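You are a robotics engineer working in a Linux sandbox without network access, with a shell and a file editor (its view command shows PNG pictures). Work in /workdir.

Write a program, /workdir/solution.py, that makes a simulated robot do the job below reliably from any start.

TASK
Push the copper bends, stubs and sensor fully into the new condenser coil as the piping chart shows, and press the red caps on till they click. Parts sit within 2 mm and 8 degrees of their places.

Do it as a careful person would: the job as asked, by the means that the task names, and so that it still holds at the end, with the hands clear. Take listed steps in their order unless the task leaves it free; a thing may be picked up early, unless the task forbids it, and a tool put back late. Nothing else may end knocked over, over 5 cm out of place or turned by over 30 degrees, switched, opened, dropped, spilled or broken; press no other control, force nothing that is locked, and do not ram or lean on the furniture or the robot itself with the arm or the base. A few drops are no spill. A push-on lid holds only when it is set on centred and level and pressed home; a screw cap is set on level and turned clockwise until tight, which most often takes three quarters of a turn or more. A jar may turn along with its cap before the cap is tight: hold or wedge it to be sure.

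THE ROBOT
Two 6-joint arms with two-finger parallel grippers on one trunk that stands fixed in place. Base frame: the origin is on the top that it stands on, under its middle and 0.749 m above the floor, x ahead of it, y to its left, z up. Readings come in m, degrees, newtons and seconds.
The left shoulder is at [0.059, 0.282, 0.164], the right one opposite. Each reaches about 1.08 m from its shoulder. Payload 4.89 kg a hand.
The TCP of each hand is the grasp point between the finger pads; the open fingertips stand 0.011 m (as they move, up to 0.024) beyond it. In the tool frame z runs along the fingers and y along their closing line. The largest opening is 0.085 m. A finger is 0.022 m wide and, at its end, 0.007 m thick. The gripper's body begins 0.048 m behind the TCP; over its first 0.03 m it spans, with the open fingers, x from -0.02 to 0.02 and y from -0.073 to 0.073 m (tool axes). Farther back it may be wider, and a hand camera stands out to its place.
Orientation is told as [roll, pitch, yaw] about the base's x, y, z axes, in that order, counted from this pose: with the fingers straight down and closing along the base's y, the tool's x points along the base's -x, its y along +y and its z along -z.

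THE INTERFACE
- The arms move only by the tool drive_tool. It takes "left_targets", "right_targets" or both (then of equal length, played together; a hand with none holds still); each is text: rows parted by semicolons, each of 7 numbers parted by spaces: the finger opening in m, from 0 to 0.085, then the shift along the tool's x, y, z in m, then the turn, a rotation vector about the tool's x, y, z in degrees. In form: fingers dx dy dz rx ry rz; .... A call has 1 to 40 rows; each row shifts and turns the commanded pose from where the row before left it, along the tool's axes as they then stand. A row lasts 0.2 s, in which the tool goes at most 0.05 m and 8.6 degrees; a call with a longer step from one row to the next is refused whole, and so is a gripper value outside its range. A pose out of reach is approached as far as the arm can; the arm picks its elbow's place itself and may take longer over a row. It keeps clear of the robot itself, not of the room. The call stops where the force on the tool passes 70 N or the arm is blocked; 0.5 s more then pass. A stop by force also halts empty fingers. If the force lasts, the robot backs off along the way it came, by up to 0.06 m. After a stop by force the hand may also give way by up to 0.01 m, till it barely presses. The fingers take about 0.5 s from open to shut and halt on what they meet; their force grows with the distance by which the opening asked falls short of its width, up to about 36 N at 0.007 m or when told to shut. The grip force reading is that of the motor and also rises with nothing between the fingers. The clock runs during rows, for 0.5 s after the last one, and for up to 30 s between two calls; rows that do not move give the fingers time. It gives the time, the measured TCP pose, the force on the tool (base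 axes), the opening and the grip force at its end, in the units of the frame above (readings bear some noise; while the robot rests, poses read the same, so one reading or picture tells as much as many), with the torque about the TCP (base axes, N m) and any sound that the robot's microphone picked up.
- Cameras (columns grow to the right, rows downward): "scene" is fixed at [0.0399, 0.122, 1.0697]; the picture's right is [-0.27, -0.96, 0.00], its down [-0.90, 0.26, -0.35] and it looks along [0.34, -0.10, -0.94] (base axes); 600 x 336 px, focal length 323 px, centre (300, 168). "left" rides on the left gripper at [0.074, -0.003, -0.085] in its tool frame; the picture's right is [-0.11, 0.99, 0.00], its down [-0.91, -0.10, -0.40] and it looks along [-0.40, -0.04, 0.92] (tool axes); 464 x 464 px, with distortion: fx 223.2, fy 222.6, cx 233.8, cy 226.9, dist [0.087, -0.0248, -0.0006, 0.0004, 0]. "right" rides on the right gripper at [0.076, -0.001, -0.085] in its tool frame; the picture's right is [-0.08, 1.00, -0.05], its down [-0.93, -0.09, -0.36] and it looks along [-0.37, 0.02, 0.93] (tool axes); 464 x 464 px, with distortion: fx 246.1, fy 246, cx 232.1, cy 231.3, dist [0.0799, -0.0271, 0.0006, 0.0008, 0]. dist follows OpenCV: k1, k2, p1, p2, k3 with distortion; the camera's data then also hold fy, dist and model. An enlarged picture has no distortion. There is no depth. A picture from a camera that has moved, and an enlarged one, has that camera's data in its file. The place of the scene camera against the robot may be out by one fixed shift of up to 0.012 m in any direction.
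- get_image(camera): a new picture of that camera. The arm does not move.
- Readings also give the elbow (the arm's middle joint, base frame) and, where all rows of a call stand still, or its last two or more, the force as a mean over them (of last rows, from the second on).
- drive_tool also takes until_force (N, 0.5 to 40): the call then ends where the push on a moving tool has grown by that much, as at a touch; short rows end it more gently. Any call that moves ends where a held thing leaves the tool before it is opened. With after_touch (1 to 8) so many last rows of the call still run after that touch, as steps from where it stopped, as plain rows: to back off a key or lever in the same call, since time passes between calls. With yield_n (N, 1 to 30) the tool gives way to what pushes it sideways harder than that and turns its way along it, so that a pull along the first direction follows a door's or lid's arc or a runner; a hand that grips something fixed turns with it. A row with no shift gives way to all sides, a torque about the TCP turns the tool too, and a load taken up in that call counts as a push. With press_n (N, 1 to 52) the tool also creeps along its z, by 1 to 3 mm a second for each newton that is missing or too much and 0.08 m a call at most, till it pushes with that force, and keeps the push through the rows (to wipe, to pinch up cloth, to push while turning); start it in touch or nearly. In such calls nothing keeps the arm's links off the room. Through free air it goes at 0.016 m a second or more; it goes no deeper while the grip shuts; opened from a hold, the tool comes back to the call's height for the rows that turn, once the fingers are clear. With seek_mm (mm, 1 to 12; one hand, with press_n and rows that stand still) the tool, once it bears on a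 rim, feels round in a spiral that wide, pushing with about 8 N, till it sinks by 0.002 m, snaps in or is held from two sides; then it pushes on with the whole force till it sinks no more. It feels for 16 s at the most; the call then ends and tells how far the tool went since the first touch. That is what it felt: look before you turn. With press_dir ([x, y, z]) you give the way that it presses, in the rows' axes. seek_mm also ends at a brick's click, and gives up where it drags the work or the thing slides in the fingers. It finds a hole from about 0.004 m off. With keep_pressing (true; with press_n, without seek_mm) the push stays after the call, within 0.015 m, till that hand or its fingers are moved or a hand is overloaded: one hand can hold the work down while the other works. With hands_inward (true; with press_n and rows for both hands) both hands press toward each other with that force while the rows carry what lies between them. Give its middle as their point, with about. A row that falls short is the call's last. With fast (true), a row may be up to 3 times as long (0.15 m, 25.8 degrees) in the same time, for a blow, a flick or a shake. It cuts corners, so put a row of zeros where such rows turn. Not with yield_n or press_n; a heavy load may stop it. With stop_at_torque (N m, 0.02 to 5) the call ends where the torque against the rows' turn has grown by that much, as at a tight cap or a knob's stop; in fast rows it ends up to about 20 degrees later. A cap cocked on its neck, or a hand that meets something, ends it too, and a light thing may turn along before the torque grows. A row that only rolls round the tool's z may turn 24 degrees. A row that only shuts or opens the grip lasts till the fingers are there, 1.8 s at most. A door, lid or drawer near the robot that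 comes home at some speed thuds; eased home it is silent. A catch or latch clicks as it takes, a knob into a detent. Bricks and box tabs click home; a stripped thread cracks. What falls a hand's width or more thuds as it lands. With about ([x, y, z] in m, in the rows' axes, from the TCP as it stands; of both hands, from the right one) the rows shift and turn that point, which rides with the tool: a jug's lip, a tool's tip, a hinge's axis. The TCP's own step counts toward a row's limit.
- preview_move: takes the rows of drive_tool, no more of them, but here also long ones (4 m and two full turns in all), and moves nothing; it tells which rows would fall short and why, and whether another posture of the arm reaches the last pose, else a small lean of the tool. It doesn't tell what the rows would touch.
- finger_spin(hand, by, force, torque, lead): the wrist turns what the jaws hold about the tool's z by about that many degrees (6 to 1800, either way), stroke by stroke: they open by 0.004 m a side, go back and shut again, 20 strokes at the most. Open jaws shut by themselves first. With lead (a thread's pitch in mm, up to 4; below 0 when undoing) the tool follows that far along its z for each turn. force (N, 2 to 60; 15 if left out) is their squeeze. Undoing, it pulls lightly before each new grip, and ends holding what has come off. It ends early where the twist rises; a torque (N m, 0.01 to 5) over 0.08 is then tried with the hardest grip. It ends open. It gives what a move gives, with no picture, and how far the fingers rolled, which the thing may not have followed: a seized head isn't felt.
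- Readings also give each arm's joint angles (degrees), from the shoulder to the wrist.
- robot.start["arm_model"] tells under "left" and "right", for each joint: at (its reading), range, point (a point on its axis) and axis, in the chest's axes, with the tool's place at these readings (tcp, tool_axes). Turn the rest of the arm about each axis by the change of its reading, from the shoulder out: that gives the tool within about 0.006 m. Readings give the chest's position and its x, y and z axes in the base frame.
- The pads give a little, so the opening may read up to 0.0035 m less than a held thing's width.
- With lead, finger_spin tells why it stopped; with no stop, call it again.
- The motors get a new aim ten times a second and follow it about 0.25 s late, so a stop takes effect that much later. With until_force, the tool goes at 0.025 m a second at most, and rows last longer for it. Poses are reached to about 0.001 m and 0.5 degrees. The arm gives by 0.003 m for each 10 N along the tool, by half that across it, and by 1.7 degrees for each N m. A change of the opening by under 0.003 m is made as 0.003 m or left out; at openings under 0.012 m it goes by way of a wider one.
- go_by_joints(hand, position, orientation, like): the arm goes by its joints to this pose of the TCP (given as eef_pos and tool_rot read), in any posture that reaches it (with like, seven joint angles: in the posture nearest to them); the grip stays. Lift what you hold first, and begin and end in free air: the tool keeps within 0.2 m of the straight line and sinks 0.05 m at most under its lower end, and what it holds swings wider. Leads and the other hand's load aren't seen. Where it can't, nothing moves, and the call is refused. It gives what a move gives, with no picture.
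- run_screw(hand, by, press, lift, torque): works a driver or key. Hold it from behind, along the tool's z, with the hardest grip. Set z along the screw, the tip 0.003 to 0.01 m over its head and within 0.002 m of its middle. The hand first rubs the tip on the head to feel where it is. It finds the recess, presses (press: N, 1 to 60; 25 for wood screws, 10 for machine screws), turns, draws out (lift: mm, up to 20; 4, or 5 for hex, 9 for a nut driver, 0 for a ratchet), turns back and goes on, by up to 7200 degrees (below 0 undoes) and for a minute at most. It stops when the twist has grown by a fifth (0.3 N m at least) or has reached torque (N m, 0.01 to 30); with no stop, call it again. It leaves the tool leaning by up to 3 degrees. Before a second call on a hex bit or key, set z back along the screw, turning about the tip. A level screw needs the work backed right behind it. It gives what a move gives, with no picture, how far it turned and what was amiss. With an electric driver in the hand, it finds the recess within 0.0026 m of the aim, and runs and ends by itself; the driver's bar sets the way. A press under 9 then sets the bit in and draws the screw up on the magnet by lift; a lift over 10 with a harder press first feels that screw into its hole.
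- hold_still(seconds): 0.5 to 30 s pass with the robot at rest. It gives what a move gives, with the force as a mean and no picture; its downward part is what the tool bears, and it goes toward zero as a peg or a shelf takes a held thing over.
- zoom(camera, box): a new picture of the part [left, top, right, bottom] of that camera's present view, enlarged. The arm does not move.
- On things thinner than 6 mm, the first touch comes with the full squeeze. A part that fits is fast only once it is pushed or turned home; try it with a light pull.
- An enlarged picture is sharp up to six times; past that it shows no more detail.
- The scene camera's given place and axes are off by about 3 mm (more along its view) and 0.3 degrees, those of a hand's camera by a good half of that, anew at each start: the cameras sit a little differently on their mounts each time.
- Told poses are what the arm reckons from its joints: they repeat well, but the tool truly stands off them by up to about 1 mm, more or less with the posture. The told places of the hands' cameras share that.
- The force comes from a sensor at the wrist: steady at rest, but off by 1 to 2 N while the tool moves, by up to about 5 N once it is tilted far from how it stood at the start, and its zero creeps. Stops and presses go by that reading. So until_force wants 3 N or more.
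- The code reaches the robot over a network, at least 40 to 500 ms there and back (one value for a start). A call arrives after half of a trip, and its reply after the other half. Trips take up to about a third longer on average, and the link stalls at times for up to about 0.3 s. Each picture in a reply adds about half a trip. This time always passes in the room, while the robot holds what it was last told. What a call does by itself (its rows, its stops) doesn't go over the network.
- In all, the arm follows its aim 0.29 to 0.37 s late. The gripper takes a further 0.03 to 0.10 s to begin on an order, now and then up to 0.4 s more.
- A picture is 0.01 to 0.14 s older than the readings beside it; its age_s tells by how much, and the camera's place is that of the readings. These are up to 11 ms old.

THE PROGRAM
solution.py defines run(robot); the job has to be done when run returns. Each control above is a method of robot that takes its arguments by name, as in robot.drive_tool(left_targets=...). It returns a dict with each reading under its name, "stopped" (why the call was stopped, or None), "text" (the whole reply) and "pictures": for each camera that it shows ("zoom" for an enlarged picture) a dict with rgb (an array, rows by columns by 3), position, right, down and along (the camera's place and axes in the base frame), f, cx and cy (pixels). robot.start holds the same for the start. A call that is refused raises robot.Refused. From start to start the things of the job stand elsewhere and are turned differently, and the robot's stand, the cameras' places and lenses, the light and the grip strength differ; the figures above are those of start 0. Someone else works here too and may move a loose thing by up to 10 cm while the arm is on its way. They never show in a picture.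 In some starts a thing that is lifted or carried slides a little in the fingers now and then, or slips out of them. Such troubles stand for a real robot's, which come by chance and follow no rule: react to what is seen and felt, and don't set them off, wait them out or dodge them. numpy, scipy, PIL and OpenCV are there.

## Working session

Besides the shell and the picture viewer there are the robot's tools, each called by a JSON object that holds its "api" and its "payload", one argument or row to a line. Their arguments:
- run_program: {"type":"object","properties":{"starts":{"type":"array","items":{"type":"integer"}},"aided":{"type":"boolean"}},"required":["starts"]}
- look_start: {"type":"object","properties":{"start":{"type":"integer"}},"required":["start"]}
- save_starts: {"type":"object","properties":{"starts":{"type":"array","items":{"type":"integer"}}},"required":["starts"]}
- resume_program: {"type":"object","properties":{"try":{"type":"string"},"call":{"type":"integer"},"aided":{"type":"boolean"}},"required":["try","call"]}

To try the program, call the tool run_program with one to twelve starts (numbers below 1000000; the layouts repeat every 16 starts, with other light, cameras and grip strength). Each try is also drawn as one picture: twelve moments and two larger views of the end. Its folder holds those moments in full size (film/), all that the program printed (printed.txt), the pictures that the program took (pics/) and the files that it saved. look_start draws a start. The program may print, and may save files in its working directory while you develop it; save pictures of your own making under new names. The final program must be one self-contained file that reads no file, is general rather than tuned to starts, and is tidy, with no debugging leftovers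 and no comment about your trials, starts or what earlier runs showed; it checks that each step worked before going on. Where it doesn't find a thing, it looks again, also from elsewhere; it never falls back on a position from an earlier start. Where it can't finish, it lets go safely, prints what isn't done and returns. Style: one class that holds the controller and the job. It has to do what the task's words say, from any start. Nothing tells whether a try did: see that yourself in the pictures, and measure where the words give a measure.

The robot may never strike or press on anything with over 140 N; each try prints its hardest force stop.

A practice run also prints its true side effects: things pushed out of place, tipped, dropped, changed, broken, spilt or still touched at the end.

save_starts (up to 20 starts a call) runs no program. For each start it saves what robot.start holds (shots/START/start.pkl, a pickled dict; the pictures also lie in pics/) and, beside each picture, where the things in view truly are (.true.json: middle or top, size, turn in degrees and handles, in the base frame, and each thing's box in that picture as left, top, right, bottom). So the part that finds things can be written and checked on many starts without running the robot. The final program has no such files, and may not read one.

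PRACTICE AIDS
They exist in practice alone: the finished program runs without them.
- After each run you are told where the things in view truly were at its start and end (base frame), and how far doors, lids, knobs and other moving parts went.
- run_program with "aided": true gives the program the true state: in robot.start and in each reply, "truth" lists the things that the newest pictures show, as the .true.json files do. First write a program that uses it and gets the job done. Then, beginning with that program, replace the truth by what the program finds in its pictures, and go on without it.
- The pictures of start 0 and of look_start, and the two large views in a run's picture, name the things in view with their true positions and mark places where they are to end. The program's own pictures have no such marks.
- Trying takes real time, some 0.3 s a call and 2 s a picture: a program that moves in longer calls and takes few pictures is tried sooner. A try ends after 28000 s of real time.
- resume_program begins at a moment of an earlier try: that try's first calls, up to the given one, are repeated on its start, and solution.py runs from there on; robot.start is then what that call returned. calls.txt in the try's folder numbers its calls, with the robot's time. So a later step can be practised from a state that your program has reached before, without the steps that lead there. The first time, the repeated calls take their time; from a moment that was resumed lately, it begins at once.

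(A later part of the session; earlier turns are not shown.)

```bash
cd /workdir/dev; sed -n 480,930p main.py
```

```text
        self.surveyed = False
        self.clicks = 0
        self.mishaps = []
        self.tried = []
        self.random = np.random.default_rng(0)

    # ------------------------------------------------------------------ room to move

    def shape(self, kind):
        return shape(kind, self.scale)

    def screens(self):
        """What stands high enough to hide a part, apart from the arms."""
        solids = [trunk()] + [arm_base(hand) for hand in SIDE]
        if self.coil:
            solids += [moved(self.work, boxes(np.array(COIL_TOP) * self.scale)),
                       moved(self.work, boxes(TALL_FIXTURES))]
        else:
            solids.append(boxes([((0.56, -2, 0), (1, 2, 2)), ((0.35, -2, 0), (1, 2, 0.29))]))
        if self.chart is not None:
            solids.append(self.chart)
        elif self.coil:
            solids.append(moved(self.work, boxes([((0.17, -0.4, 0), (0.4, 0.4, 0.12)),
                                                  ((0.22, -0.4, 0), (0.4, 0.4, 0.28))])))
        solids += [moved(self.work @ slot.pose, self.shape(slot.kind).solids)
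                   for slot in self.slots if slot.filled]
        return np.vstack(solids)

    def low_fixtures(self, rack=RACK):
        things = (((0, 0, 0), COIL_FOOT), ((-0.105, 0, 0), HOLDER),
                  ((0.0175, 0.305, 0), rack), ((0.0175, -0.305, 0), rack))
        return np.vstack([moved(self.work @ pose(place), boxes(np.array(corners) * self.scale))
                          for place, corners in things] + [boxes(ARM_PLATES)])

    def bench(self):
        return boxes([((-1, -2, -1), (2, 2, self.work[2, 3]))])

    def obstacles(self, but=None):
        loose = [moved(part.pose, self.shape(part.kind).solids) for part in self.parts if part is not but]
        return np.vstack([self.screens(), self.low_fixtures()] + loose)

    def arm_solids(self, hand):
        """The whole arm as it stands now; the last solid is its camera."""
        frames = arm_frames(hand, self.joints(hand))
        return np.vstack([moved(frame, link) for frame, link in zip(frames, link_solids())]
                         + [moved(self.tool(hand), hand_solids(self.gap[hand]))])

    def clearance(self, hand, tool, gap, solids, floor=-0.001, load=None):
        """The arm's room among the solids, weighted by how much each part of it needs; -1 out of reach."""
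        spheres = hand_balls(gap) if load is None else np.vstack([hand_balls(gap), load])
        lowest = (apply(tool, spheres[:, :3])[:, 2] - spheres[:, 3]).min() - self.work[2, 3]
        joints = joints_for(hand, tool) if lowest > floor else None
        if joints is None:
            return -1.0
        shoulder, elbow, wrist, _ = arm_frames(hand, joints)
        upper_arm = np.vstack([arm_base(hand), moved(shoulder, link_solids()[0])])
        forearm = padded(moved(elbow, link_solids()[1]), 0.007)
        solids = np.vstack([solids, parking(OTHER[hand], self.pan_limit[OTHER[hand]]).solids])
        return min(spacing(tool, spheres, np.vstack([solids, forearm])),
                   spacing(elbow, link_balls()[1], solids),
                   spacing(wrist, link_balls()[2], np.vstack([solids, upper_arm, self.bench()])),
                   3 * spacing(shoulder, link_balls()[0], trunk()),
                   3 * spacing(tool, HAND_GUARD, upper_arm) - max(gap - 0.035, 0),
                   5 * lowest + 0.0025,
                   0.015 * min(ELBOW_LIMIT - joints[2], joints[0] - self.pan_limit[hand]))

    def load(self, hand):
        """What the hand carries, as spheres in the tool frame."""
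        if self.held is None or hand != self.worker:
            return None
        return balls(moved(self.held.pose, self.shape(self.held.kind).solids))

    @staticmethod
    def sweep(hand, start, end):
        """Tool poses, a row apart, along the straight way between two sets of joint angles."""
        probe = [arm_frames(hand, joints)[3] for joints in np.linspace(start, end, 7)]
        steps = [inv(a) @ b for a, b in zip(probe, probe[1:])]
        rows = 6 * max(max(norm(step[:3, 3]) / 0.043, norm(turn_of(step)) / 7.8) for step in steps)
        return [arm_frames(hand, joints)[3] for joints in np.linspace(start, end, int(rows) + 2)[1:]]

    @staticmethod
    def effort(start, end):
        return norm((end - start) * [1.3, 1.2, 1.0, 0.5, 0.8, 0.6]) / 100

    def outset(self, hand):
        """Where a way begins: at the hand's aim, or back within the joints' range if it has left that."""
        if joints_for(hand, self.aim[hand]) is not None:
            return self.aim[hand]
        return arm_frames(hand, np.clip(self.joints(hand), JOINT_RANGE[0] + 1, JOINT_RANGE[1] - 1))[3]

    def route(self, hand, goal, detours=0):
        """The shortest clear way to the goal through raised poses and random detours, or None."""
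        solids = np.vstack([self.obstacles(), padded(self.arm_solids(OTHER[hand]), ARMS_APART)])
        start, gap, load = self.outset(hand), self.gap[hand], self.load(hand)
        ends = [(end, self.clearance(hand, end, gap, solids, -1, load)) for end in (start, goal)]
        if joints_for(hand, start) is None or ends[1][1] <= 0:
            return None

        def clear(tool):
            need = min(room - 0.2 * abs(room) + 0.12 * norm(tool[:3, 3] - end[:3, 3]) for end, room in ends)
            return self.clearance(hand, tool, gap, solids, 0.02, load) > min(need, 0.025)

        stops = [raised(end, height) for end in (start, goal) for height in (0.06, 0.13, 0.22)]
        stops += [pose(np.array([x, y * SIDE[hand], 0.36]) - end[:3, 3]) @ end
                  for x, y in ((0.38, 0.2), (0.4, 0.5)) for end in (start, goal, DOWN)]
        stops += [pose(self.random.normal((0, 0, 0.05), 0.06)) @ end @ pose(turn=self.random.normal(0, 12, 3))
                  for end in (start, goal) * detours]
        nodes = [joints_for(hand, tool) for tool in [start, goal] + list(filter(clear, stops))]
        ways, queue = {}, [(0.0, 0.0, 0, 0)]
        while queue and 1 not in ways:
            _, cost, node, before = heapq.heappop(queue)
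            if node in ways:
                continue
            leg = self.sweep(hand, nodes[before], nodes[node]) if node else []
            if all(map(clear, leg)):
                ways[node] = ways.get(before, []) + leg
                for after, joints in enumerate(nodes):
                    total = cost + self.effort(nodes[node], joints) + 0.03
                    heapq.heappush(queue, (total + self.effort(joints, nodes[1]), total, after, node))
        return ways.get(1)

    # ------------------------------------------------------------------ moving

    def tool(self, hand):
        frame = pose(self.state[hand + "_eef_pos"])
        frame[:3, :3] = Rotation.from_euler("xyz", self.state[hand + "_tool_rot"], True).as_matrix()
        return frame @ DOWN

    def joints(self, hand):
        return np.delete(self.state[hand + "_joint angles"], 2)

    def stands_at(self, hand, goal):
        miss = inv(goal) @ self.tool(hand)
        return norm(miss[:3, 3]) < 0.004 and norm(turn_of(miss)) < 2

    def drive(self, hand, rows, **options):
        """Plays rows of shifts and turns; tells whether the call was stopped."""
        text = "; ".join(" ".join(f"{v:.6f}" for v in (self.gap[hand], *row)) for row in rows)
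        try:
            self.state = self.robot.drive_tool(**{hand + "_targets": text}, **options)
        except self.robot.Refused as refusal:
            raise RuntimeError(f"a move was refused: {refusal}") from refusal
        heard = str(self.state.get("heard", ""))
        self.clicks += "snap" in heard or "click" in heard
        if self.held is not None and self.gap[self.worker] == 0:
            self.check_grip()
        return bool(self.state["stopped"])

    def settle(self, hand, goal):
        """Lets a free hand catch up, then makes up a small miss; tells whether it was stopped."""
        for share in (0, 1):
            miss = inv(self.tool(hand)) @ goal
            free = norm(miss[:3, 3]) < 0.012 and norm(self.state[hand + "_wrist_force"]) < 7
            row = share * free * np.r_[miss[:3, 3], np.clip(turn_of(miss), -4, 4)]
            if not self.stands_at(hand, goal) and self.drive(hand, [row]):
                return True
        return False

    def follow(self, hand, way, step=0.048, **options):
        """Moves in straight lines through the poses; tells whether it got to the last."""
        poses = [self.aim[hand]]
        for goal in way:
            start, change = poses[-1], inv(poses[-1]) @ goal
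            shift, turn = change[:3, 3], turn_of(change)
            count = int(max(norm(shift) / step, norm(turn) / 8.4)) + 1
            poses += [start @ pose(shift * i / count, turn * i / count) for i in range(1, count + 1)]
        steps = [inv(a) @ b for a, b in zip(poses, poses[1:])]
        rows = [(*change[:3, 3], *turn_of(change)) for change in steps]
        stopped = any(self.drive(hand, rows[i:i + 40], **options) for i in range(0, len(rows), 40))
        if not (stopped or options):
            stopped = self.settle(hand, poses[-1])
        arrived = not stopped and self.stands_at(hand, poses[-1])
        miss = inv(poses[-1]) @ self.tool(hand)
        share = 0.0 if options and not stopped else 0.3 if arrived else 1.0
        self.aim[hand] = poses[-1] @ pose(share * miss[:3, 3], share * turn_of(miss))
        return arrived

    def go(self, hand, *way, **options):
        if not self.follow(hand, way, **options):
            raise RuntimeError(f"the {hand} hand was held up")

    def back_off(self, hand, height, step=0.02):
        """Rises out of a touch, after which the arm's aim has to be read anew."""
        goal = raised(self.aim[hand], height)
        self.follow(hand, [goal], step)
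        if self.state["stopped"]:
            self.follow(hand, [goal], step, until_force=20)
        self.aim[hand] = self.tool(hand)

    def travel(self, hand, goal, onward=()):
        """Goes round all obstacles. Parks the other arm if it is in the way, here or onward."""
        other, way = padded(self.arm_solids(OTHER[hand]), ARMS_APART), None
        if all(self.clearance(hand, tool, self.gap[hand], other, -1) > 0 for tool in onward):
            way = self.route(hand, goal) or self.route(hand, goal, 8)
        if way is None:
            self.park(OTHER[hand])
            way = self.route(hand, goal) or self.route(hand, goal, 25)
        if way is None:
            raise RuntimeError(f"the {hand} hand has no clear way")
        self.go(hand, *way)

    def park(self, hand):
        """Takes the arm out of the work, if there is a way."""
        goal = parking(hand, self.pan_limit[hand]).tool
        if not self.stands_at(hand, goal):
            way = self.route(hand, goal) or self.route(hand, goal, 25)
            if way is not None:
                self.go(hand, *way)

    def set_gap(self, hand, gap):
        gap = round(min(gap, WIDE), 3)
        if gap != self.gap[hand]:
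            self.gap[hand] = gap
            if self.drive(hand, [STILL] * 2):
                self.aim[hand] = self.tool(hand)
                self.drive(hand, [STILL] * 2)

    def force(self, hand):
        return self.state[hand + "_wrist_force"][2]

    def press(self, hand, force):
        """Bears down until the wrist reads this force, aiming inwards as far as the arm yields outwards."""
        inwards = unit((apply(MIRROR[hand], SHOULDER) - self.aim[hand][:3, 3]) * [1, 1, 0])
        way = (0.18 * inwards - [0, 0, 1]) @ self.aim[hand][:3, :3]
        lowest = self.tool(hand)[2, 3] - 0.015
        for gain in (0.75, 1, 1, 1, 1, 1, 1, 1):
            missing = force - self.force(hand)
            if missing < 2 or self.tool(hand)[2, 3] < lowest:
                break
            count = int(missing / 4) + 1
            row = (*gain * ARM_YIELD * missing / count * way, 0, 0, 0)
            if self.drive(hand, [row] * count + [STILL]):
                break
        self.aim[hand] = self.tool(hand)
        return self.aim[hand][2, 3]

    def feel_down(self, hand, goal, force):
        """Creeps to the goal or until it meets something; gives the height left to go."""
        self.follow(hand, [goal], 0.0012, until_force=force)
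        return self.tool(hand)[2, 3] - goal[2, 3]

    def easiest(self, hand, choices, gap, room, test=None):
        """Of (cost, pose) choices, the cheapest to get to that leaves this much room."""
        now, solids, ranked = self.joints(hand), self.obstacles(), []
        for cost, tool in choices:
            joints = joints_for(hand, tool)
            if joints is not None:
                ranked.append((cost + self.effort(now, joints), tool))
        for _, tool in sorted(ranked, key=lambda choice: choice[0]):
            if self.clearance(hand, tool, gap, solids) > room and (test is None or test(tool)):
                return tool
        raise RuntimeError(f"the {hand} hand has no room there")

    def visit(self, hand, frame, yaw=0.0, pitch=0.0):
        """Takes the open hand to a viewpoint, or as near to it as there is room; False if it cannot."""
        turned = downward((0, 0, 0), yaw, pitch)
        offsets = lattice((0, 0.04, 0.08, 0.14), np.arange(4) * 0.05 * SIDE[hand], (0, 0.03, 0.06))
        choices = [(8 * abs(offset).sum(), frame @ pose(offset, (0, 100 * offset[0], 0)) @ turned)
                   for offset in offsets]
        try:
            self.set_gap(hand, WIDE)
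            self.travel(hand, self.easiest(hand, choices, WIDE, 0.02))
            return True
        except RuntimeError:
            return False

    # ------------------------------------------------------------------ taking pictures

    def view_of(self, hand, picture):
        camera = pose(picture["position"])
        axes = np.array([picture["right"], picture["down"], picture["along"]]).T
        camera[:3, :3] = Rotation.from_matrix(axes).as_matrix()
        return SimpleNamespace(
            rgb=np.asarray(picture["rgb"]), camera=camera @ self.trim[hand],
            focal=np.array([picture["f"], picture.get("fy", picture["f"])]),
            centre=np.array([picture["cx"], picture["cy"]]) - 0.5, dist=picture.get("dist", (0, 0)))

    def look(self, hand, point=None, radius=0.06):
        """A picture by the hand's camera, whole or enlarged round a point."""
        if point is None:
            return self.view_of(hand, self.robot.get_image(camera=hand)["pictures"][hand])
        lens = self.lens[hand]
        lens.camera, size = self.tool(hand) @ self.mount[hand], np.array(lens.rgb.shape[1::-1])
        half = int(np.clip(radius * pixels_per_metre(lens, point), size.min() / 12 + 1, size.min() / 2))
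        middle = np.clip(project(lens, point), half, size - half).astype(int)
        box = [int(v) for v in (*(middle - half), *(middle + half))]
        return self.view_of(hand, self.robot.zoom(camera=hand, box=box)["pictures"]["zoom"])

    @staticmethod
    def mark_colours(view, point, gains, backdrop):
        """Maps copper, red and blue things about as far off as the point. Warmth is red over green."""
        detail, view.balanced = pixels_per_metre(view, point), np.minimum(view.rgb * gains, 255)
        log = np.log(blurred(view.balanced, 0.7 if detail < 1500 else 1.2) + 8)
        view.warmth, view.yellow = log[..., 0] - log[..., 1], log[..., 1] - log[..., 2]
        window = np.ones((int(0.012 * detail) * 2 + 1,) * 2, np.uint8)
        ground = cv2.morphologyEx(cv2.medianBlur(view.warmth, 5), cv2.MORPH_OPEN, window)
        view.ground, view.light = np.maximum(ground, backdrop), log.mean(2)
        view.warm = ramp(view.warmth - view.ground, 0.04, 0.14)
        view.red = ramp(view.warmth - view.yellow, 0.28, 0.48)
        view.blue = ramp(-view.warmth - view.yellow, 0.05, 0.35)

    def mark_parts(self, view, point, gains, backdrop):
        """Marks the colours, with a tube's gleams and dark bore, but without the coil's blue foot."""
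        self.mark_colours(view, point, gains, backdrop)
        detail = pixels_per_metre(view, point)

        def shaped(image, operation, radius):
            return cv2.morphologyEx(image, operation, disc(radius * detail))

        core = shaped(ramp(view.warm, 0.3, 1), cv2.MORPH_OPEN, 0.0005)
        gleam = ramp(shaped(shaped(view.light, cv2.MORPH_OPEN, 0.0005), cv2.MORPH_TOPHAT, 0.005), 0.2, 0.35)
        gleam *= shaped(core, cv2.MORPH_DILATE, 0.0025) * (1 - view.blue)
        added = np.maximum(shaped(np.maximum(core, gleam), cv2.MORPH_CLOSE, 0.0045) - view.warm, 0)
        view.warm += added
        view.warmth += added * np.maximum(view.ground + 0.2 - view.warmth, 0)
        view.red = shaped(view.red, cv2.MORPH_DILATE, 0.0007)
        plate = shown(view, moved(self.work, boxes(np.array(COIL_FOOT) * self.scale, 0.002))) > 0
        tint = blurred(view.balanced[..., 2] - view.balanced[..., 0], 1)
        paint = tint[plate & (view.blue * view.seen > 0.5)]
        if len(paint):
            view.blue[plate] *= ramp(tint[plate] / np.percentile(paint, 70), 1.3, 1.7)

    @staticmethod
    def colour_map(view, colour):
        """How much each pixel looks like this colour; copper and red may pass for each other."""
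        if colour == "blue":
            return view.blue
        return view.warm * (0.6 + 0.4 * (view.red if colour == "red" else 1 - view.red))

    def tone_of(self, views):
        """A camera's gains that make the coil's end plate grey, and the warmth of the bench under them."""
        def colours(spots):
            return np.vstack([sample(blurred(view.rgb, 1.5), project(view, apply(self.work, spots)))
                              for view in views])

        plate = colours(END_PLATE * self.scale)
        plate = plate[(plate.min(1) > 30) & (plate.max(1) < 245)]
        grey = np.median(unit(plate), 0) if len(plate) > 20 else np.ones(3)
        gains = grey.max() / grey
        wood = colours(lattice((-0.1, -0.08, 0.08, 0.1, 0.12), np.linspace(-0.2, 0.2, 41), 0)) * gains
        log = np.log(wood[wood[:, 0] > 1.1 * wood[:, 2] + 15] + 8)
        return gains, np.median(log[:, 0] - log[:, 1]) if len(log) else 0.15

    def look_down(self, hand, point, radius=None):
        """A picture of the bench, with its parts and what is hidden in it marked."""
        view = self.look(hand) if radius is None else self.look(hand, point, radius)
        arms = np.vstack([self.arm_solids(hand)[:-1], self.arm_solids(OTHER[hand])])
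        view.seen = ramp(shown(view, np.vstack([self.screens(), padded(arms, 0.002)])), 0.5, 0)
        self.mark_parts(view, point, *self.tone[hand, "whole" if radius is None else "zoom"])
        return view

    def vantage(self, hand, point, earlier):
        """A tool pose with a slanting view of the point from a new side, as little hidden as can be."""
        choices, solids = [], self.screens()
        for yaw, pitch, right, down in itertools.product(range(0, 360, 30), (0, -15, 20),
                                                         (-0.4, 0, 0.4), (-0.4, -0.1)):
            tool = downward((0, 0, 0), yaw, pitch)
            camera = tool @ self.mount[hand]
            sight = camera[:3, :3] @ unit(np.array([right, down, 1]))
            apart = min([math.degrees(math.acos(min(sight @ unit(point - view.camera[:3, 3]), 1)))
                         for view in earlier] + [55])
            cost = abs(math.degrees(math.acos(-sight[2])) - 35) / 15 + (55 - apart) / 8 + abs(pitch) / 60
            cost += self.random.uniform(0, 2 * self.failures(point))
            choices += [(cost + 10 * far, pose(point - far * sight - camera[:3, 3]) @ tool)
                        for far in (0.25, 0.32, 0.42)]
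        around = point + lattice((-0.004, 0.004), (-0.004, 0.004), (-0.015, 0.025))
        widely = point + lattice((-0.012, 0, 0.012), (-0.012, 0, 0.012), 0)

        def hidden(tool, points):
            eye = (tool @ self.mount[hand])[:3, 3]
            upper_arm = moved(arm_frames(hand, joints_for(hand, tool))[0], link_solids()[0])
            return crossed(eye, points - eye, np.vstack([solids, upper_arm])).mean()

        for points, most in ((around, 0), (widely, 0.25), (widely, 0.7)):
            with suppress(RuntimeError):
                return self.easiest(hand, choices, self.gap[hand], 0.025,
                                    lambda tool: hidden(tool, points) <= most)
        raise RuntimeError(f"the {hand} hand gets no view of a part")

    # ------------------------------------------------------------------ the coil and its chart

    @staticmethod
    def spot_coil(view):
        """x, y, z, yaw and scale of the coil from the pattern of its tube ends, or None."""
        plane = grid(np.arange(0.08, 0.65, 0.0015), np.arange(-0.4, 0.4, 0.0015) + view.camera[1, 3],
                     RIM_HEIGHT)
        log = np.log(blurred(view.rgb, 0.8) + 8)
        warmth = sample(log[..., 0] - log[..., 1], project(view, plane))
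        spots = blurred(warmth, 4.5) - blurred(warmth, 8)
        spots = plane[(spots == cv2.dilate(spots, np.ones((13, 13)))) & (spots > 0.015)][:, :2]
        tree, spots, holes = cKDTree(spots), spots @ [1, 1j], HOLES[:, :2] @ [1, 1j]
        tint, fits = log[..., 0] - log[..., 2] - 1, []
        for first, second in itertools.permutations(spots, 2):
            factor = (second - first) / (holes[10] - holes[1])
            if 0.88 < abs(factor) < 1.12 and factor.real > 0:
                laid = first + factor * (holes - holes[1])
                miss, match = tree.query(np.c_[laid.real, laid.imag])
                good = miss < 0.006
                if good.sum() >= 20:
                    factor, middle = np.polyfit(holes[good], spots[match][good], 1)
                    plate = middle + factor * (END_PLATE[:, :2] @ [1, 1j])
                    plate = np.c_[plate.real, plate.imag, END_PLATE[:, 2]]
                    doubt = sample(tint, project(view, plate)).mean() - good.sum() / 100
                    fits.append((doubt, good.sum(), factor, middle))
        _, count, factor, middle = min(fits, key=lambda fit: fit[0], default=(0, 0, 0, 0))
        if count < 23:
            return None
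        return np.array([middle.real, middle.imag, RIM_HEIGHT, np.angle(factor, True), abs(factor)])

    @staticmethod
    def rim_points(coil, radius):
        """Points round all the rims, and their outward directions."""
        around = np.linspace(0, 2 * np.pi, 20, endpoint=False)
        spokes = np.tile(np.c_[np.cos(around), np.sin(around), 0 * around], (24, 1))
        frame = pose(coil[:3], (0, 0, coil[3]))
        points = (np.repeat(HOLES * [1, 1, 0], 20, 0) + radius * spokes) * coil[4]
        return apply(frame, points), spokes @ frame[:3, :3].T

    def rim_edges(self, view, camera, coil, radius, reach):
        """Where the view shows rims against the end plate: their numbers, pixels and normals."""
        points, spokes = self.rim_points(coil, radius)
        slant = (camera[:3, 3] - points) / (camera[2, 3] - coil[2])
        pixels = project(view, points, camera)
        inside = ((pixels > 10) & (pixels < np.array(view.rgb.shape[1::-1]) - 10)).all(1)
        offsets = np.linspace(-reach, reach, 41)
        lines = project(view, points[:, None] + spokes[:, None] * offsets[:, None], camera)
        colours = sample(blurred(view.rgb, 0.8), lines)
        fall = -np.gradient(colours[..., 0] - colours[..., 2], axis=1) * np.exp(-(offsets / reach) ** 2 / 2)
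        peak = fall.argmax(1)
        use = inside & ((slant * spokes).sum(1) < 0.08) & (norm(slant, axis=1) < 1.25)
        if use.sum() < 20:
            raise RuntimeError("the coil is out of view")
        use = np.flatnonzero(use & (peak % 40 > 0) & (fall.max(1) > 0.4 * np.median(fall.max(1)[use])))
        along = unit(project(view, points + np.cross([0, 0, 1e-3], spokes), camera) - pixels)
        return use, lines[use, peak[use]], along[use, ::-1] * [1, -1]

    def fit_coil(self, views, coil, rim_height=None):
        """Fits the coil, and the camera's error on its mount, to the rims in several views."""
        prior = np.r_[coil, RIM_RADIUS, np.zeros(6)]
        spread = np.r_[0.02, 0.02, 0.01, 3, 0.03, 0.0002, [0.002] * 3, [0.2] * 3]
        values = prior.copy()
        if rim_height is not None:
            prior[2], spread[2] = rim_height, 0.0001

        def misses(trial, edges):
            points = self.rim_points(trial, trial[5])[0]
            trim = pose(trial[6:9], trial[9:])
            off = [((found - project(view, points[use], view.camera @ trim)) * normals).sum(1)
                   for view, (use, found, normals) in zip(views, edges)]
            return np.r_[0.3 * np.arcsinh(np.concatenate(off) / 0.5), (trial - prior) / spread]
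```

```bash
cd /workdir/dev; sed -n 930,1380p main.py
```

```text
        for reach in (0.005, 0.004, 0.003, 0.002, 0.0012, 0.0012):
            trim = pose(values[6:9], values[9:])
            edges = [self.rim_edges(view, view.camera @ trim, values, values[5], reach) for view in views]
            result = least_squares(misses, values, x_scale=spread, args=(edges,), max_nfev=12)
            values = result.x
        if np.median(abs(result.fun)) > 0.3:
            raise RuntimeError("the coil's tube ends do not fit the pictures")
        return values[:5], pose(values[6:9], values[9:])

    def place_coil(self, hand, coil):
        self.scale = float(coil[4])
        self.work = self.coil[hand] = pose(coil[:3] - [0, 0, RIM_HEIGHT * coil[4]], (0, 0, coil[3]))
        finished = moved(self.work, boxes(np.array(FITTED_PARTS) * self.scale))
        self.pan_limit = {either: pan_limit(either, finished) for either in SIDE}

    def find_coil(self):
        for hand, x, y in (("right", 0.33, -0.08), ("right", 0.36, -0.2), ("left", 0.33, 0.05),
                           ("left", 0.42, -0.08), ("right", 0.42, -0.32), ("left", 0.3, 0.2)):
            if self.visit(hand, pose((x, y, 0.37))):
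                view = self.look(hand)
                coil = self.spot_coil(view)
                if coil is not None:
                    self.visit(hand, pose((x, coil[1] + np.copysign(0.12, coil[1] - y), 0.36)))
                    return self.fit_coil([view, self.look(hand)], coil)[0]
        raise RuntimeError("the coil was not found")

    def calibrate(self, hand, coil):
        """Measures the coil as this arm reckons it: by views from all round, and by a touch."""
        frame, side, views, wide = raised(self.work, RIM_HEIGHT * self.scale), SIDE[hand], [], []
        for y, height, yaw, radius in ((0.12, 0.09, 0, 0.07), (0, 0.14, 80, 0.11), (0, 0.14, -30, 0.11),
                                       (0, 0.14, -140, 0.11), (0, 0.25, -60, 0.19), (-0.12, 0.09, 0, 0.07)):
            if self.visit(hand, frame @ pose((0.04 * (y != 0), y * side, height)), yaw * side):
                views.append(self.look(hand, apply(frame, (0, y * side, 0)), radius))
                wide += [self.look(hand)] if len(views) in (2, 3) else []
        if len(views) < 3:
            raise RuntimeError(f"the {hand} hand cannot get over the coil")
        self.place_coil(hand, self.fit_coil(views, coil)[0])
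        self.tone[hand, "zoom"], self.tone[hand, "whole"] = self.tone_of(views), self.tone_of(wide)
        coil, self.trim[hand] = self.fit_coil(views, coil, self.touch_coil(hand))
        self.place_coil(hand, coil)
        return coil

    def touch_coil(self, hand):
        """The height of the coil's rims, felt with the shut fingertips."""
        self.set_gap(hand, 0)
        spots = HOLES * self.scale + [0, 0, fingertip(0) + 0.03]
        choices = [(30 * abs(spot[1]), self.work @ downward(spot)) for spot in spots]
        above = self.easiest(hand, choices, 0, 0.025)
        self.travel(hand, above, [raised(above, -0.03)])
        zero = self.force(hand)
        self.go(hand, raised(above, -0.022), until_force=8)
        if self.feel_down(hand, raised(above, -0.04), 5) < 0.002:
            raise RuntimeError("the coil was not felt where it is seen")
        height = self.press(hand, zero + 11) - fingertip(0)
        self.back_off(hand, 0.05)
        return height

    def locate_chart(self, view):
        """The chart as a solid, and a function that gives the colours at places on its diagram."""
        picture = blurred(view.rgb, 0.8)
        log = np.log(picture + 8)
        vivid = ramp(log.max(2) - log.min(2), 0.3, 0.7)
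        lean = pose(turn=(0, 30, 0))

        def pixels(places, boards):
            flat = apply(lean, np.c_[0 * places[:, 0], places[:, 1], places[:, 0] + 0.196])
            x, y, yaw, size = np.atleast_2d(boards).T[..., None]
            foot = x + 1j * y + size * np.exp(1j * np.radians(yaw)) * (flat[:, :2] @ [1, 1j])
            return project(view, apply(self.work, np.dstack([foot.real, foot.imag, size * flat[:, 2]])))

        bars = grid(-0.08, (np.arange(-2, 3)[:, None] * 0.079 + [-0.03, 0, 0.03]).ravel())
        inked = np.vstack([HOLES[:, :2], WELL[:2], bars])
        blank = np.vstack([lattice((-0.095, -0.064, -0.028, 0.028), np.linspace(-0.17, 0.17, 8)),
                           lattice((-0.08, -0.013, 0.013), (-0.2, 0.2)),
                           grid(-0.08, np.arange(-1.5, 2) * 0.079)])

        def mismatch(boards, image):
            return sample(image, pixels(blank, boards)).mean(1) - sample(image, pixels(inked, boards)).mean(1)

        boards = grid(np.arange(0.12, 0.27, 0.008), np.arange(-0.2, 0.2, 0.008), np.arange(-12, 13, 4.0),
                      (0.97, 1.0, 1.03)).reshape(-1, 4)
        soft, steps = blurred(vivid, 2.5), np.vstack([np.zeros(4), np.diag([0.005, 0.005, 2, 0.015])])
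        rough = np.concatenate([mismatch(some, soft) for some in np.array_split(boards, 10)])
        best = min((minimize(lambda b: mismatch(b, soft)[0], board, method="Nelder-Mead",
                             options={"initial_simplex": board + steps})
                    for board in boards[np.argsort(rough)[:8]]), key=lambda result: result.fun).x
        paper = np.median(sample(picture, pixels(blank, best))[0], 0) + 1
        frame = self.work @ pose((*best[:2], 0), (0, 0, best[2])) @ lean
        solid = moved(frame, boxes(np.array(CHART) * best[3]))
        return solid, lambda places: sample(picture, pixels(places, best))[0] / paper

    @staticmethod
    def decode_chart(colours_at):
        """The (kind, holes) that the diagram shows, or None if they do not add up."""
        def tints(places):
            log = np.log(colours_at(places) + 0.05)
            return log - log.mean(1, keepdims=True)

        kinds = ("short", "tall", "necked", "collared", None)
        legend = np.vstack([tints(grid(-0.08, np.arange(2, -2, -1) * 0.079)), np.zeros(3)])

        def read(places):
            return [kinds[i] for i in norm(tints(places)[:, None] - legend, axis=2).argmin(1)]

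        marks = read(HOLES)
        found = [(kind, (i,)) for i, kind in enumerate(marks) if kind in ("necked", "collared")]
        for i, j in itertools.combinations(range(24), 2):
            kind = marks[i]
            if kind == marks[j] and abs(norm(HOLES[i] - HOLES[j]) - SPAN.get(kind, 0)) < 0.001:
                line = read(np.linspace(HOLES[i], HOLES[j], 15))
                if line[7] is not None and line.count(None) <= 2:
                    found.append((kind, (i, j)))
        return found if sorted(i for _, holes in found for i in holes) == list(range(24)) else None

    def read_chart(self):
        viewpoints = (0, 0, -38), (0.04, 0.1, -35), (0.03, -0.1, -35)
        for (x, y, pitch), hand in itertools.product(viewpoints, SIDE):
            if self.visit(hand, self.work @ pose((x, y, 0.34)), 0, pitch):
                solid, colours_at = self.locate_chart(self.look(hand))
                plan = self.decode_chart(colours_at)
                if plan:
                    break
        else:
            raise RuntimeError("the piping chart could not be read")
        self.chart = solid
        for kind, holes in plan:
            ends = HOLES[list(holes)]
            label = "-".join(("front ", "back ")[i // 12] + str(i % 12 + 1) for i in holes)
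            self.add_slot(kind, label, ends.mean(0), np.angle((ends[-1] - ends[0]) @ [1, 1j, 0], True))
            if kind == "collared":
                self.add_slot("cap", label, ends[0] + [0, 0, HEIGHT[kind] - DEPTH[kind]])
        self.add_slot("sensor", "the well", WELL)

    def add_slot(self, kind, label, mouth, yaw=0.0):
        seat = pose((mouth - [0, 0, DEPTH[kind]]) * self.scale, (0, 0, yaw))
        self.slots.append(SimpleNamespace(kind=kind, label=label, pose=seat, filled=False, home=False))

    def seat(self, hand, slot):
        """The pose of the part that sits home in this slot, as this arm reckons it."""
        return self.coil[hand] @ slot.pose

    def open_slots(self, kind):
        """The empty slots of this kind under which all that belongs there is home."""
        def under(low, high):
            return (norm((low.pose - high.pose)[:2, 3]) < 0.005
                    and (low.kind, high.kind) in (("short", "tall"), ("collared", "cap")))

        return [slot for slot in self.slots if slot.kind == kind and not slot.filled
                and all(low.home for low in self.slots if under(low, slot))]

    # ------------------------------------------------------------------ seeing the parts

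    def laid(self, kind, rotation):
        """The pose of a part so turned that touches the ground, its middle above the origin."""
        frame = rotation @ pose(-self.shape(kind).middle)
        return raised(frame, -apply(frame, self.shape(kind).rings)[..., 2].min())

    def stances(self, kind, step=15):
        """The poses in which a part can stand or lie on the bench."""
        turns = [(0, yaw) for yaw in range(0, 180, step)] if kind in SPAN else [(0, 0), (180, 0)]
        turns += [(90, yaw) for yaw in range(0, 360, step)]
        return [self.laid(kind, pose(turn=(0, 0, yaw)) @ pose(turn=(tilt, 0, 0))) for tilt, yaw in turns]

    def match(self, guesses, shifts, views):
        """For each group of shifts, a few shifted (kind, pose) that cover most of their colour."""
        centre = np.mean([apply(frame, self.shape(kind).middle) for kind, frame in guesses], 0)
        cells, scores = grid(np.arange(-54, 55), np.arange(-54, 55))[..., ::-1], 0
        for view in views:
            origin, cell = project(view, centre), 0.0015 * pixels_per_metre(view, centre)
            votes = {colour: sample(blurred((2.4 * self.colour_map(view, colour) - 1) * view.seen, cell / 2),
                                    origin + cell * cells) for colour in ("copper", "red", "blue")}
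            offsets, rows = (project(view, centre + shifts) - origin) / cell, []
            for kind, frame in guesses:
                rows.append(0)
                for colour, rings in self.shape(kind).pieces.items():
                    rings = project(view, apply(frame, rings[:, ::2]))
                    mask, corner = silhouette((rings - origin) / cell * 3, 2)
                    mask = cv2.blur(mask.astype(np.float32), (3, 3))[::3, ::3]
                    cover = cv2.filter2D(votes[colour], -1, mask, anchor=(0, 0),
                                         borderType=cv2.BORDER_CONSTANT)
                    rows[-1] += sample(cover, offsets + corner / 3 + 54)
            scores = scores + np.array(rows)
        found = []
        for group, table in zip(shifts, scores.swapaxes(0, 1)):
            found += varied((guesses[i][0], pose(group[table[i].argmax()]) @ guesses[i][1])
                            for i in np.argsort(-table.max(1)))
        return found

    def outline(self, kind, frame, view):
        """Points of the part on its outline in this view, and the outline's normals there."""
        body = self.shape(kind)
        cell = pixels_per_metre(view, frame[:3, 3]) / 3000
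        mask, corner = silhouette(project(view, apply(frame, body.rings)) / cell, 2)
        line = max(cv2.findContours(mask, cv2.RETR_EXTERNAL, cv2.CHAIN_APPROX_NONE)[0], key=len)[:, 0]
        normals = unit(np.roll(line, -4, 0) - np.roll(line, 4, 0))[::3, ::-1] * [-1, 1]
        tree = cKDTree(project(view, apply(frame, body.skin)) / cell - corner)
        return body.skin[tree.query(line[::3] + 3 * normals)[1]], normals

    def edges(self, kind, frame, view, reach):
        """For visible outline points: how far out the picture's edge lies, and how plain it is."""
        points, normals = self.outline(kind, frame, view)
        normals = normals * pixels_per_metre(view, frame[:3, 3])
        pixels, offsets = project(view, apply(frame, points)), np.linspace(-reach, reach, 31)
        lines = pixels[:, None] + normals[:, None] * offsets[:, None]
        step = 0.0005 * normals[:, None]
        warmer, yellower = (sample(image, lines - step) - sample(image, lines + step)
                            for image in (view.warmth, view.yellow))
        fall = warmer if kind == "cap" else 0.8 * warmer + 0.4 * yellower
        if kind == "sensor":
            fall[points[:, 2] > 0.02105 * self.scale] *= -1
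        fall *= np.exp(-(offsets / reach) ** 2 / 2)
        seen = np.minimum(sample(view.seen, pixels + 0.0015 * normals), sample(view.seen, pixels)) > 0.5
        plain = ramp(fall.max(1), 0.03, 0.12) * (fall.argmax(1) % 30 > 0)
        return points[seen], normals[seen], offsets[fall.argmax(1)][seen], plain[seen]

    def refine(self, kind, frame, views, spread):
        """Pulls a pose onto the edges in the views, as far as spread (shift, turn) makes likely."""
        pivot, change = pose(apply(frame, self.shape(kind).middle)), np.zeros(6)

        def changed(amounts):
            return pivot @ pose(*(amounts * spread).reshape(2, 3)) @ inv(pivot) @ frame

        for reach in (0.004, 0.003, 0.0025, 0.002, 0.0015, 0.0012):
            rows, wanted = [np.eye(6)], [-change]
            nudged = [changed(change + 0.01 * axis) for axis in np.vstack([np.zeros(6), np.eye(6)])]
            for view in views:
                points, normals, off, plain = self.edges(kind, nudged[0], view, reach)
                out = np.array([(project(view, apply(trial, points)) * normals).sum(1) for trial in nudged])
                weight = np.sqrt(plain / (1 + (3 * off / reach) ** 2) ** 2) / 0.001
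                rows.append(((out[1:] - out[0]) * 100 * weight / (normals ** 2).sum(1)).T)
                wanted.append(off * weight)
            change = change + np.linalg.lstsq(np.vstack(rows), np.concatenate(wanted), rcond=None)[0]
        return changed(change)

    def agreement(self, kind, frame, views):
        """From 0 to 1: how well the part's colours fill its silhouette and end there."""
        inside, union, body = 0.0, 1.0, self.shape(kind)
        for view in views:
            cell = pixels_per_metre(view, frame[:3, 3]) / 2000
            mask, corner = silhouette(project(view, apply(frame, body.rings)) / cell, 14)
            pixels = (np.indices(mask.shape)[::-1].transpose(1, 2, 0) + corner) * cell
            seen = sample(view.seen, pixels)
            colour = np.max([sample(self.colour_map(view, name), pixels) for name in body.pieces], 0) * seen
            inside += (colour * mask).sum()
            union += (np.maximum(seen, 0.1) * mask + colour * (1 - mask)).sum()
        return inside / union

    def sharpness(self, kind, frame, views):
        """The share of the part's visible outline that lies on an edge in the views."""
        found = [self.edges(kind, frame, view, 0.002)[2:] for view in views]
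        off, plain = (np.concatenate(values) for values in zip(*found))
        return (plain * ramp(abs(off), 0.0012, 0.0005)).sum() / (len(off) + 10)

    def fits(self, guesses, shifts, views, spread):
        """The likeliest of these guesses, each refined and rated by how well it explains close views."""
        found = []
        for kind, frame in self.match(guesses, shifts, views):
            frame = self.refine(kind, frame, views, np.array(spread))
            quality = math.sqrt(self.agreement(kind, frame, views) * self.sharpness(kind, frame, views))
            found.append(SimpleNamespace(kind=kind, pose=frame, quality=quality))
        return found

    def resting_guesses(self, point, reach, leaning=False):
        """The ways in which any part may rest near the point; small and large shifts at several heights."""
        foot, near = pose((*point[:2], self.work[2, 3])), np.arange(-reach, reach, 0.0015)
        guesses = [(kind, foot @ stance) for kind in HEIGHT for stance in self.stances(kind)]
        if leaning:
            turns = Rotation.from_quat(self.random.normal(size=(500, 4))).as_rotvec(degrees=True)
            guesses = [(kind, foot @ self.laid(kind, pose(turn=turn)))
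                       for kind in HEIGHT for turn in (turns if kind in SPAN else turns[:150])]
        shifts = grid(near, near, (0, 0.004, 0.008, 0.016)).reshape(-1, 4, 3).swapaxes(0, 1)
        return guesses, np.vstack([shifts * [0.3, 0.3, 1], shifts])

    def fit_resting(self, point, views):
        """The part that close views show at the point; rather one that rests in a likely way."""
        supports = [np.vstack([self.low_fixtures(rack), self.bench()]) for rack in (RACK, RACK_UNDER_GROOVES)]
        neighbours = [part for part in self.parts if norm(self.middle(part) - point) > 0.025]

        def merit(fit):
            skin = apply(fit.pose, self.shape(fit.kind).skin)
            afloat = ramp(min(abs(distances(skin, solids).min()) for solids in supports), 0.0012, 0.004)
            on_its_head = fit.kind != "cap" and fit.pose[2, 2] < -0.9
            surplus = all(slot.filled for slot in self.slots if slot.kind == fit.kind)
            known = any(self.coincide(fit, part) for part in neighbours)
            return (fit.quality - 0.12 * afloat - 0.08 * on_its_head - 0.15 * surplus - 0.3 * known
                    - 3 * norm((self.middle(fit) - point)[:2]))

        found = []
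        for leaning in (False, True):
            if max(map(merit, found), default=0) < 0.7:
                found += self.fits(*self.resting_guesses(point, 0.03, leaning), views,
                                   (0.005, 0.005, 0.002, 5 + 10 * leaning, 5 + 10 * leaning, 15))
        best = max(found, key=merit)
        if best.kind == "cap" and sum(self.cap_vote(best, view) for view in views) < 0:
            best.pose = best.pose @ pose(2 * self.shape("cap").middle, (180, 0, 0))
        return best

    def cap_vote(self, cap, view):
        """Above zero if the view bears out which end of the cap is its mouth, darker than its rim."""
        facing = unit(view.camera[:3, 3] - self.middle(cap)) @ cap.pose[:3, 2]
        ring = self.shape("cap").rings[0]
        end = cap.pose @ pose(2 * self.shape("cap").middle * (facing > 0))
        inner, rim = (project(view, apply(end, share * ring)) for share in (0.4, 0.8))
        hollow = ramp(abs(np.median(sample(view.light, rim)) - sample(view.light, inner)).mean(), 0.05, 0.25)
        return (0.5 - hollow) * facing ** 3 * sample(view.seen, rim).min()

    def find_parts(self, views):
        """The loose parts on which overlapping views of the bench agree, taken off them one by one."""
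        space = apply(self.work, grid(np.arange(-0.33, 0.385, 0.003), np.arange(-0.62, 0.6, 0.003),
                                      (0.008, 0.018, 0.03, 0.042, 0.054)))
        pixels = [project(view, space) for view in views]
        count = np.maximum(sum(sample(view.seen, where) for view, where in zip(views, pixels)), 1.4)
        parts, searched = [], set()
        for least_width in (1, 1, 3, 1):
            votes = sum(sample(np.maximum(view.warm, view.blue) * view.seen, where)
                        for view, where in zip(views, pixels))
            share = cv2.blur(votes / count, (least_width, least_width)).max(2)
            solid = cv2.dilate((share > 0.6).astype(np.uint8), np.ones((3, 3)))
            _, _, stats, middles = cv2.connectedComponentsWithStats(solid)
            spots = {(round(row), round(column), 1)
                     for column, row in middles[(stats[:, 4] > 12) & (stats[:, 2:4].max(1) < 60)]}
            for spot in sorted(spots - searched):
                part = self.sight(space[spot], views)
                if part and not any(self.coincide(part, other) for other in parts):
                    parts.append(part)
                    for view in views:
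                        self.rub_out(part, view)
            searched |= spots
        return parts

    def sight(self, point, views):
        """The part that the nearest of these distant views show at or beside the point, or None."""
        views = [view for view in views if sample(view.seen, project(view, point[None]))[0] > 0.5]
        views = sorted(views, key=lambda view: norm(view.camera[:3, 3] - point))[:4]
        guesses, shifts = self.resting_guesses(point, 0.036)
        best, most = None, 0.25
        for kind, frame in self.match(guesses, shifts.reshape(2, -1, 3), views) if views else []:
            quality = self.agreement(kind, frame, views)
            part = loose_part(kind, frame, quality)
            merit = quality - 6 * norm((self.middle(part) - point)[:2])
            if merit > most:
                best, most = part, merit
        return best

    def rub_out(self, part, view):
        rings = np.round(project(view, apply(part.pose, self.shape(part.kind).rings))).astype(np.int32)
        for image, i in itertools.product((view.warm, view.blue), range(len(rings) - 1)):
            hull = cv2.convexHull(rings[i:i + 2].reshape(-1, 2))
            cv2.polylines(cv2.fillConvexPoly(image, hull, 0), [hull], True, 0, 3)

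    def middle(self, part):
        return apply(part.pose, self.shape(part.kind).middle)

    def coincide(self, part, other):
        return norm(self.middle(part) - self.middle(other)) < 0.014

    def outlying(self, part):
        """Whether the part is out among the test leads, whose plugs resemble caps and lying stubs."""
        return part.pose[1, 3] - self.work[1, 3] > 0.42

    def survey(self):
        """Looks over the whole bench, each time from somewhat different places."""
        shift = (0.0, -0.05, 0.04)[self.surveys % 3]
        self.surveys += 1
        views = []
        for hand in (self.worker, OTHER[self.worker]):
            for x, y in ((0.0, 0.09), (0.2, 0.09), (0.2, 0.28), (0.0, 0.28), (0.0, 0.46), (0.2, 0.46)):
                spot = self.work @ pose((x + shift, (y + shift / 2) * SIDE[hand], 0))
                if self.visit(hand, raised(spot, 0.33)):
                    views.append(self.look_down(hand, spot[:3, 3]))
        if len(views) < 2:
            raise RuntimeError("the bench could not be looked over")
        self.parts, self.surveyed = self.find_parts(views), True

    def examine(self, hand, part):
        """Settles a part's kind and pose by close views from two or three sides."""
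        views, point = [], self.middle(part)
        for _ in range(3):
            self.travel(hand, self.vantage(hand, point, views))
            views.append(self.look_down(hand, point, 0.06))
            if len(views) > 1:
                fit = self.fit_resting(point, views)
                upright = abs(fit.pose[2, 2]) if fit.kind == "cap" else fit.pose[2, 2]
                if fit.quality > 0.7 and upright > 0.95:
                    break
        if fit.quality < 0.3 and part.quality > 0.45:
            raise self.missing(f"the {NAME[part.kind]} is gone on a closer look")
        doubtful = self.outlying(fit) and (fit.kind == "cap" or upright < 0.9)
        if fit.quality < (0.6 if doubtful else 0.5):
            part.quality = 0
            raise RuntimeError(f"what looked like a {NAME[part.kind]} is none on a closer look")
        part.kind, part.pose, part.quality, part.examined = fit.kind, fit.pose, fit.quality, True
        self.parts = [other for other in self.parts if other is part or not self.coincide(part, other)]

    def missing(self, message):
        """The error for a part that is not where it was thought to be; it calls for a new survey."""
        self.surveyed = False
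        return RuntimeError(message)

    def mark_held(self, view, point, gains, bench):
        """Marks the colours of a part in the fingers, without its dim mirror image on the pads."""
        self.mark_colours(view, point, gains, min(bench, 0.15))
        glow = blurred(view.balanced[..., 0], 1) + 1
        view.warm *= ramp(glow / np.average(glow, weights=view.warm + 1e-6), 0.2, 0.4)

    def look_at_held(self, hand):
        """The other hand's picture of this one's fingers, placed in the tool frame by their outline."""
        point = np.array([0, 0, 0.03])
        view = self.look(OTHER[hand], apply(self.tool(hand), point))
        view.camera = inv(self.tool(hand)) @ self.coil[hand] @ inv(self.coil[OTHER[hand]]) @ view.camera
        self.mark_held(view, point, *self.tone[OTHER[hand], "zoom"])
        coloured = np.maximum(view.warm, view.blue)
        shade = np.percentile(view.light, 70) - view.light
        view.seen = 1 - ramp(shade, 0.3, 0.5) * (1 - coloured)
        eye, cells = view.camera[:3, 3], grid(np.arange(-25, 105), np.arange(-170, 171)) * 0.0003
        plane = cells @ np.array([[0, 0, 1], unit(np.cross(eye, [0, 0, 1]))])
        fingers = crossed(eye, plane[:, 32:-32] - eye, finger_solids(self.state[hand + "_opening"]))
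        votes = sample((2 * ramp(shade, 0.1, 0.25) - 1) * (1 - coloured), project(view, plane))
        score = cv2.matchTemplate(votes, 2 * fingers.astype(np.float32) - 1, cv2.TM_CCORR)
        view.camera = pose(plane[0, 32] - plane[0, blurred(score, 1.5).argmax()]) @ view.camera
        return view

    def fit_held(self, views):
        """The part in the fingers, which may have slid and swung between the pads."""
        pinch, near = pose((0, 0, 0.018)), np.arange(-0.012, 0.0125, 0.001)
        guesses = [(self.held.kind, pinch @ pose(turn=(0, swing, 0)) @ inv(pinch) @ self.held.pose)
                   for swing in range(-48, 49, 8)]
        shifts = np.array([share * lattice(near, 0, near) for share in (0.12, 1)])
        found = self.fits(guesses, shifts, views, (0.004, 0.0005, 0.004, 2, 10, 2))
        return max(found, key=lambda fit: fit.quality)

    def measure_held(self, hand):
        """Shows the part to the other hand, which measures how it sits in the fingers."""
        watcher, side, held = OTHER[hand], SIDE[hand], self.held
        beside = downward((0, -side * 0.34, -0.005), 90 * side, -64)
        offsets = lattice((0, -0.04, 0.04), side * np.arange(-0.08, 0.25, 0.04), (0, 0.04))
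        posts = [(25 * abs(offset).sum(), self.work @ pose(offset + [0.12, side * 0.04, 0.24]) @ beside)
                 for offset in offsets]
        self.set_gap(watcher, WIDE)
        post, views, yaws = self.easiest(watcher, posts, WIDE, 0.015), [], (35, -35, 145, -145)
        for _ in range(2):
            shows = [(0, post @ inv(beside) @ downward((0, 0, 0), yaw)) for yaw in yaws]
            show = self.easiest(hand, shows, 0, 0.02)
            moves = [(watcher, post), (hand, show)]
            for either, goal in 2 * (moves if self.route(watcher, post) else moves[::-1]):
                if not self.stands_at(either, goal):
                    self.travel(either, goal)
            views.append(self.look_at_held(hand))
            yaw = turn_of(inv(self.work) @ show @ DOWN)[2]
            yaws = (-yaw, 180 - yaw)
```

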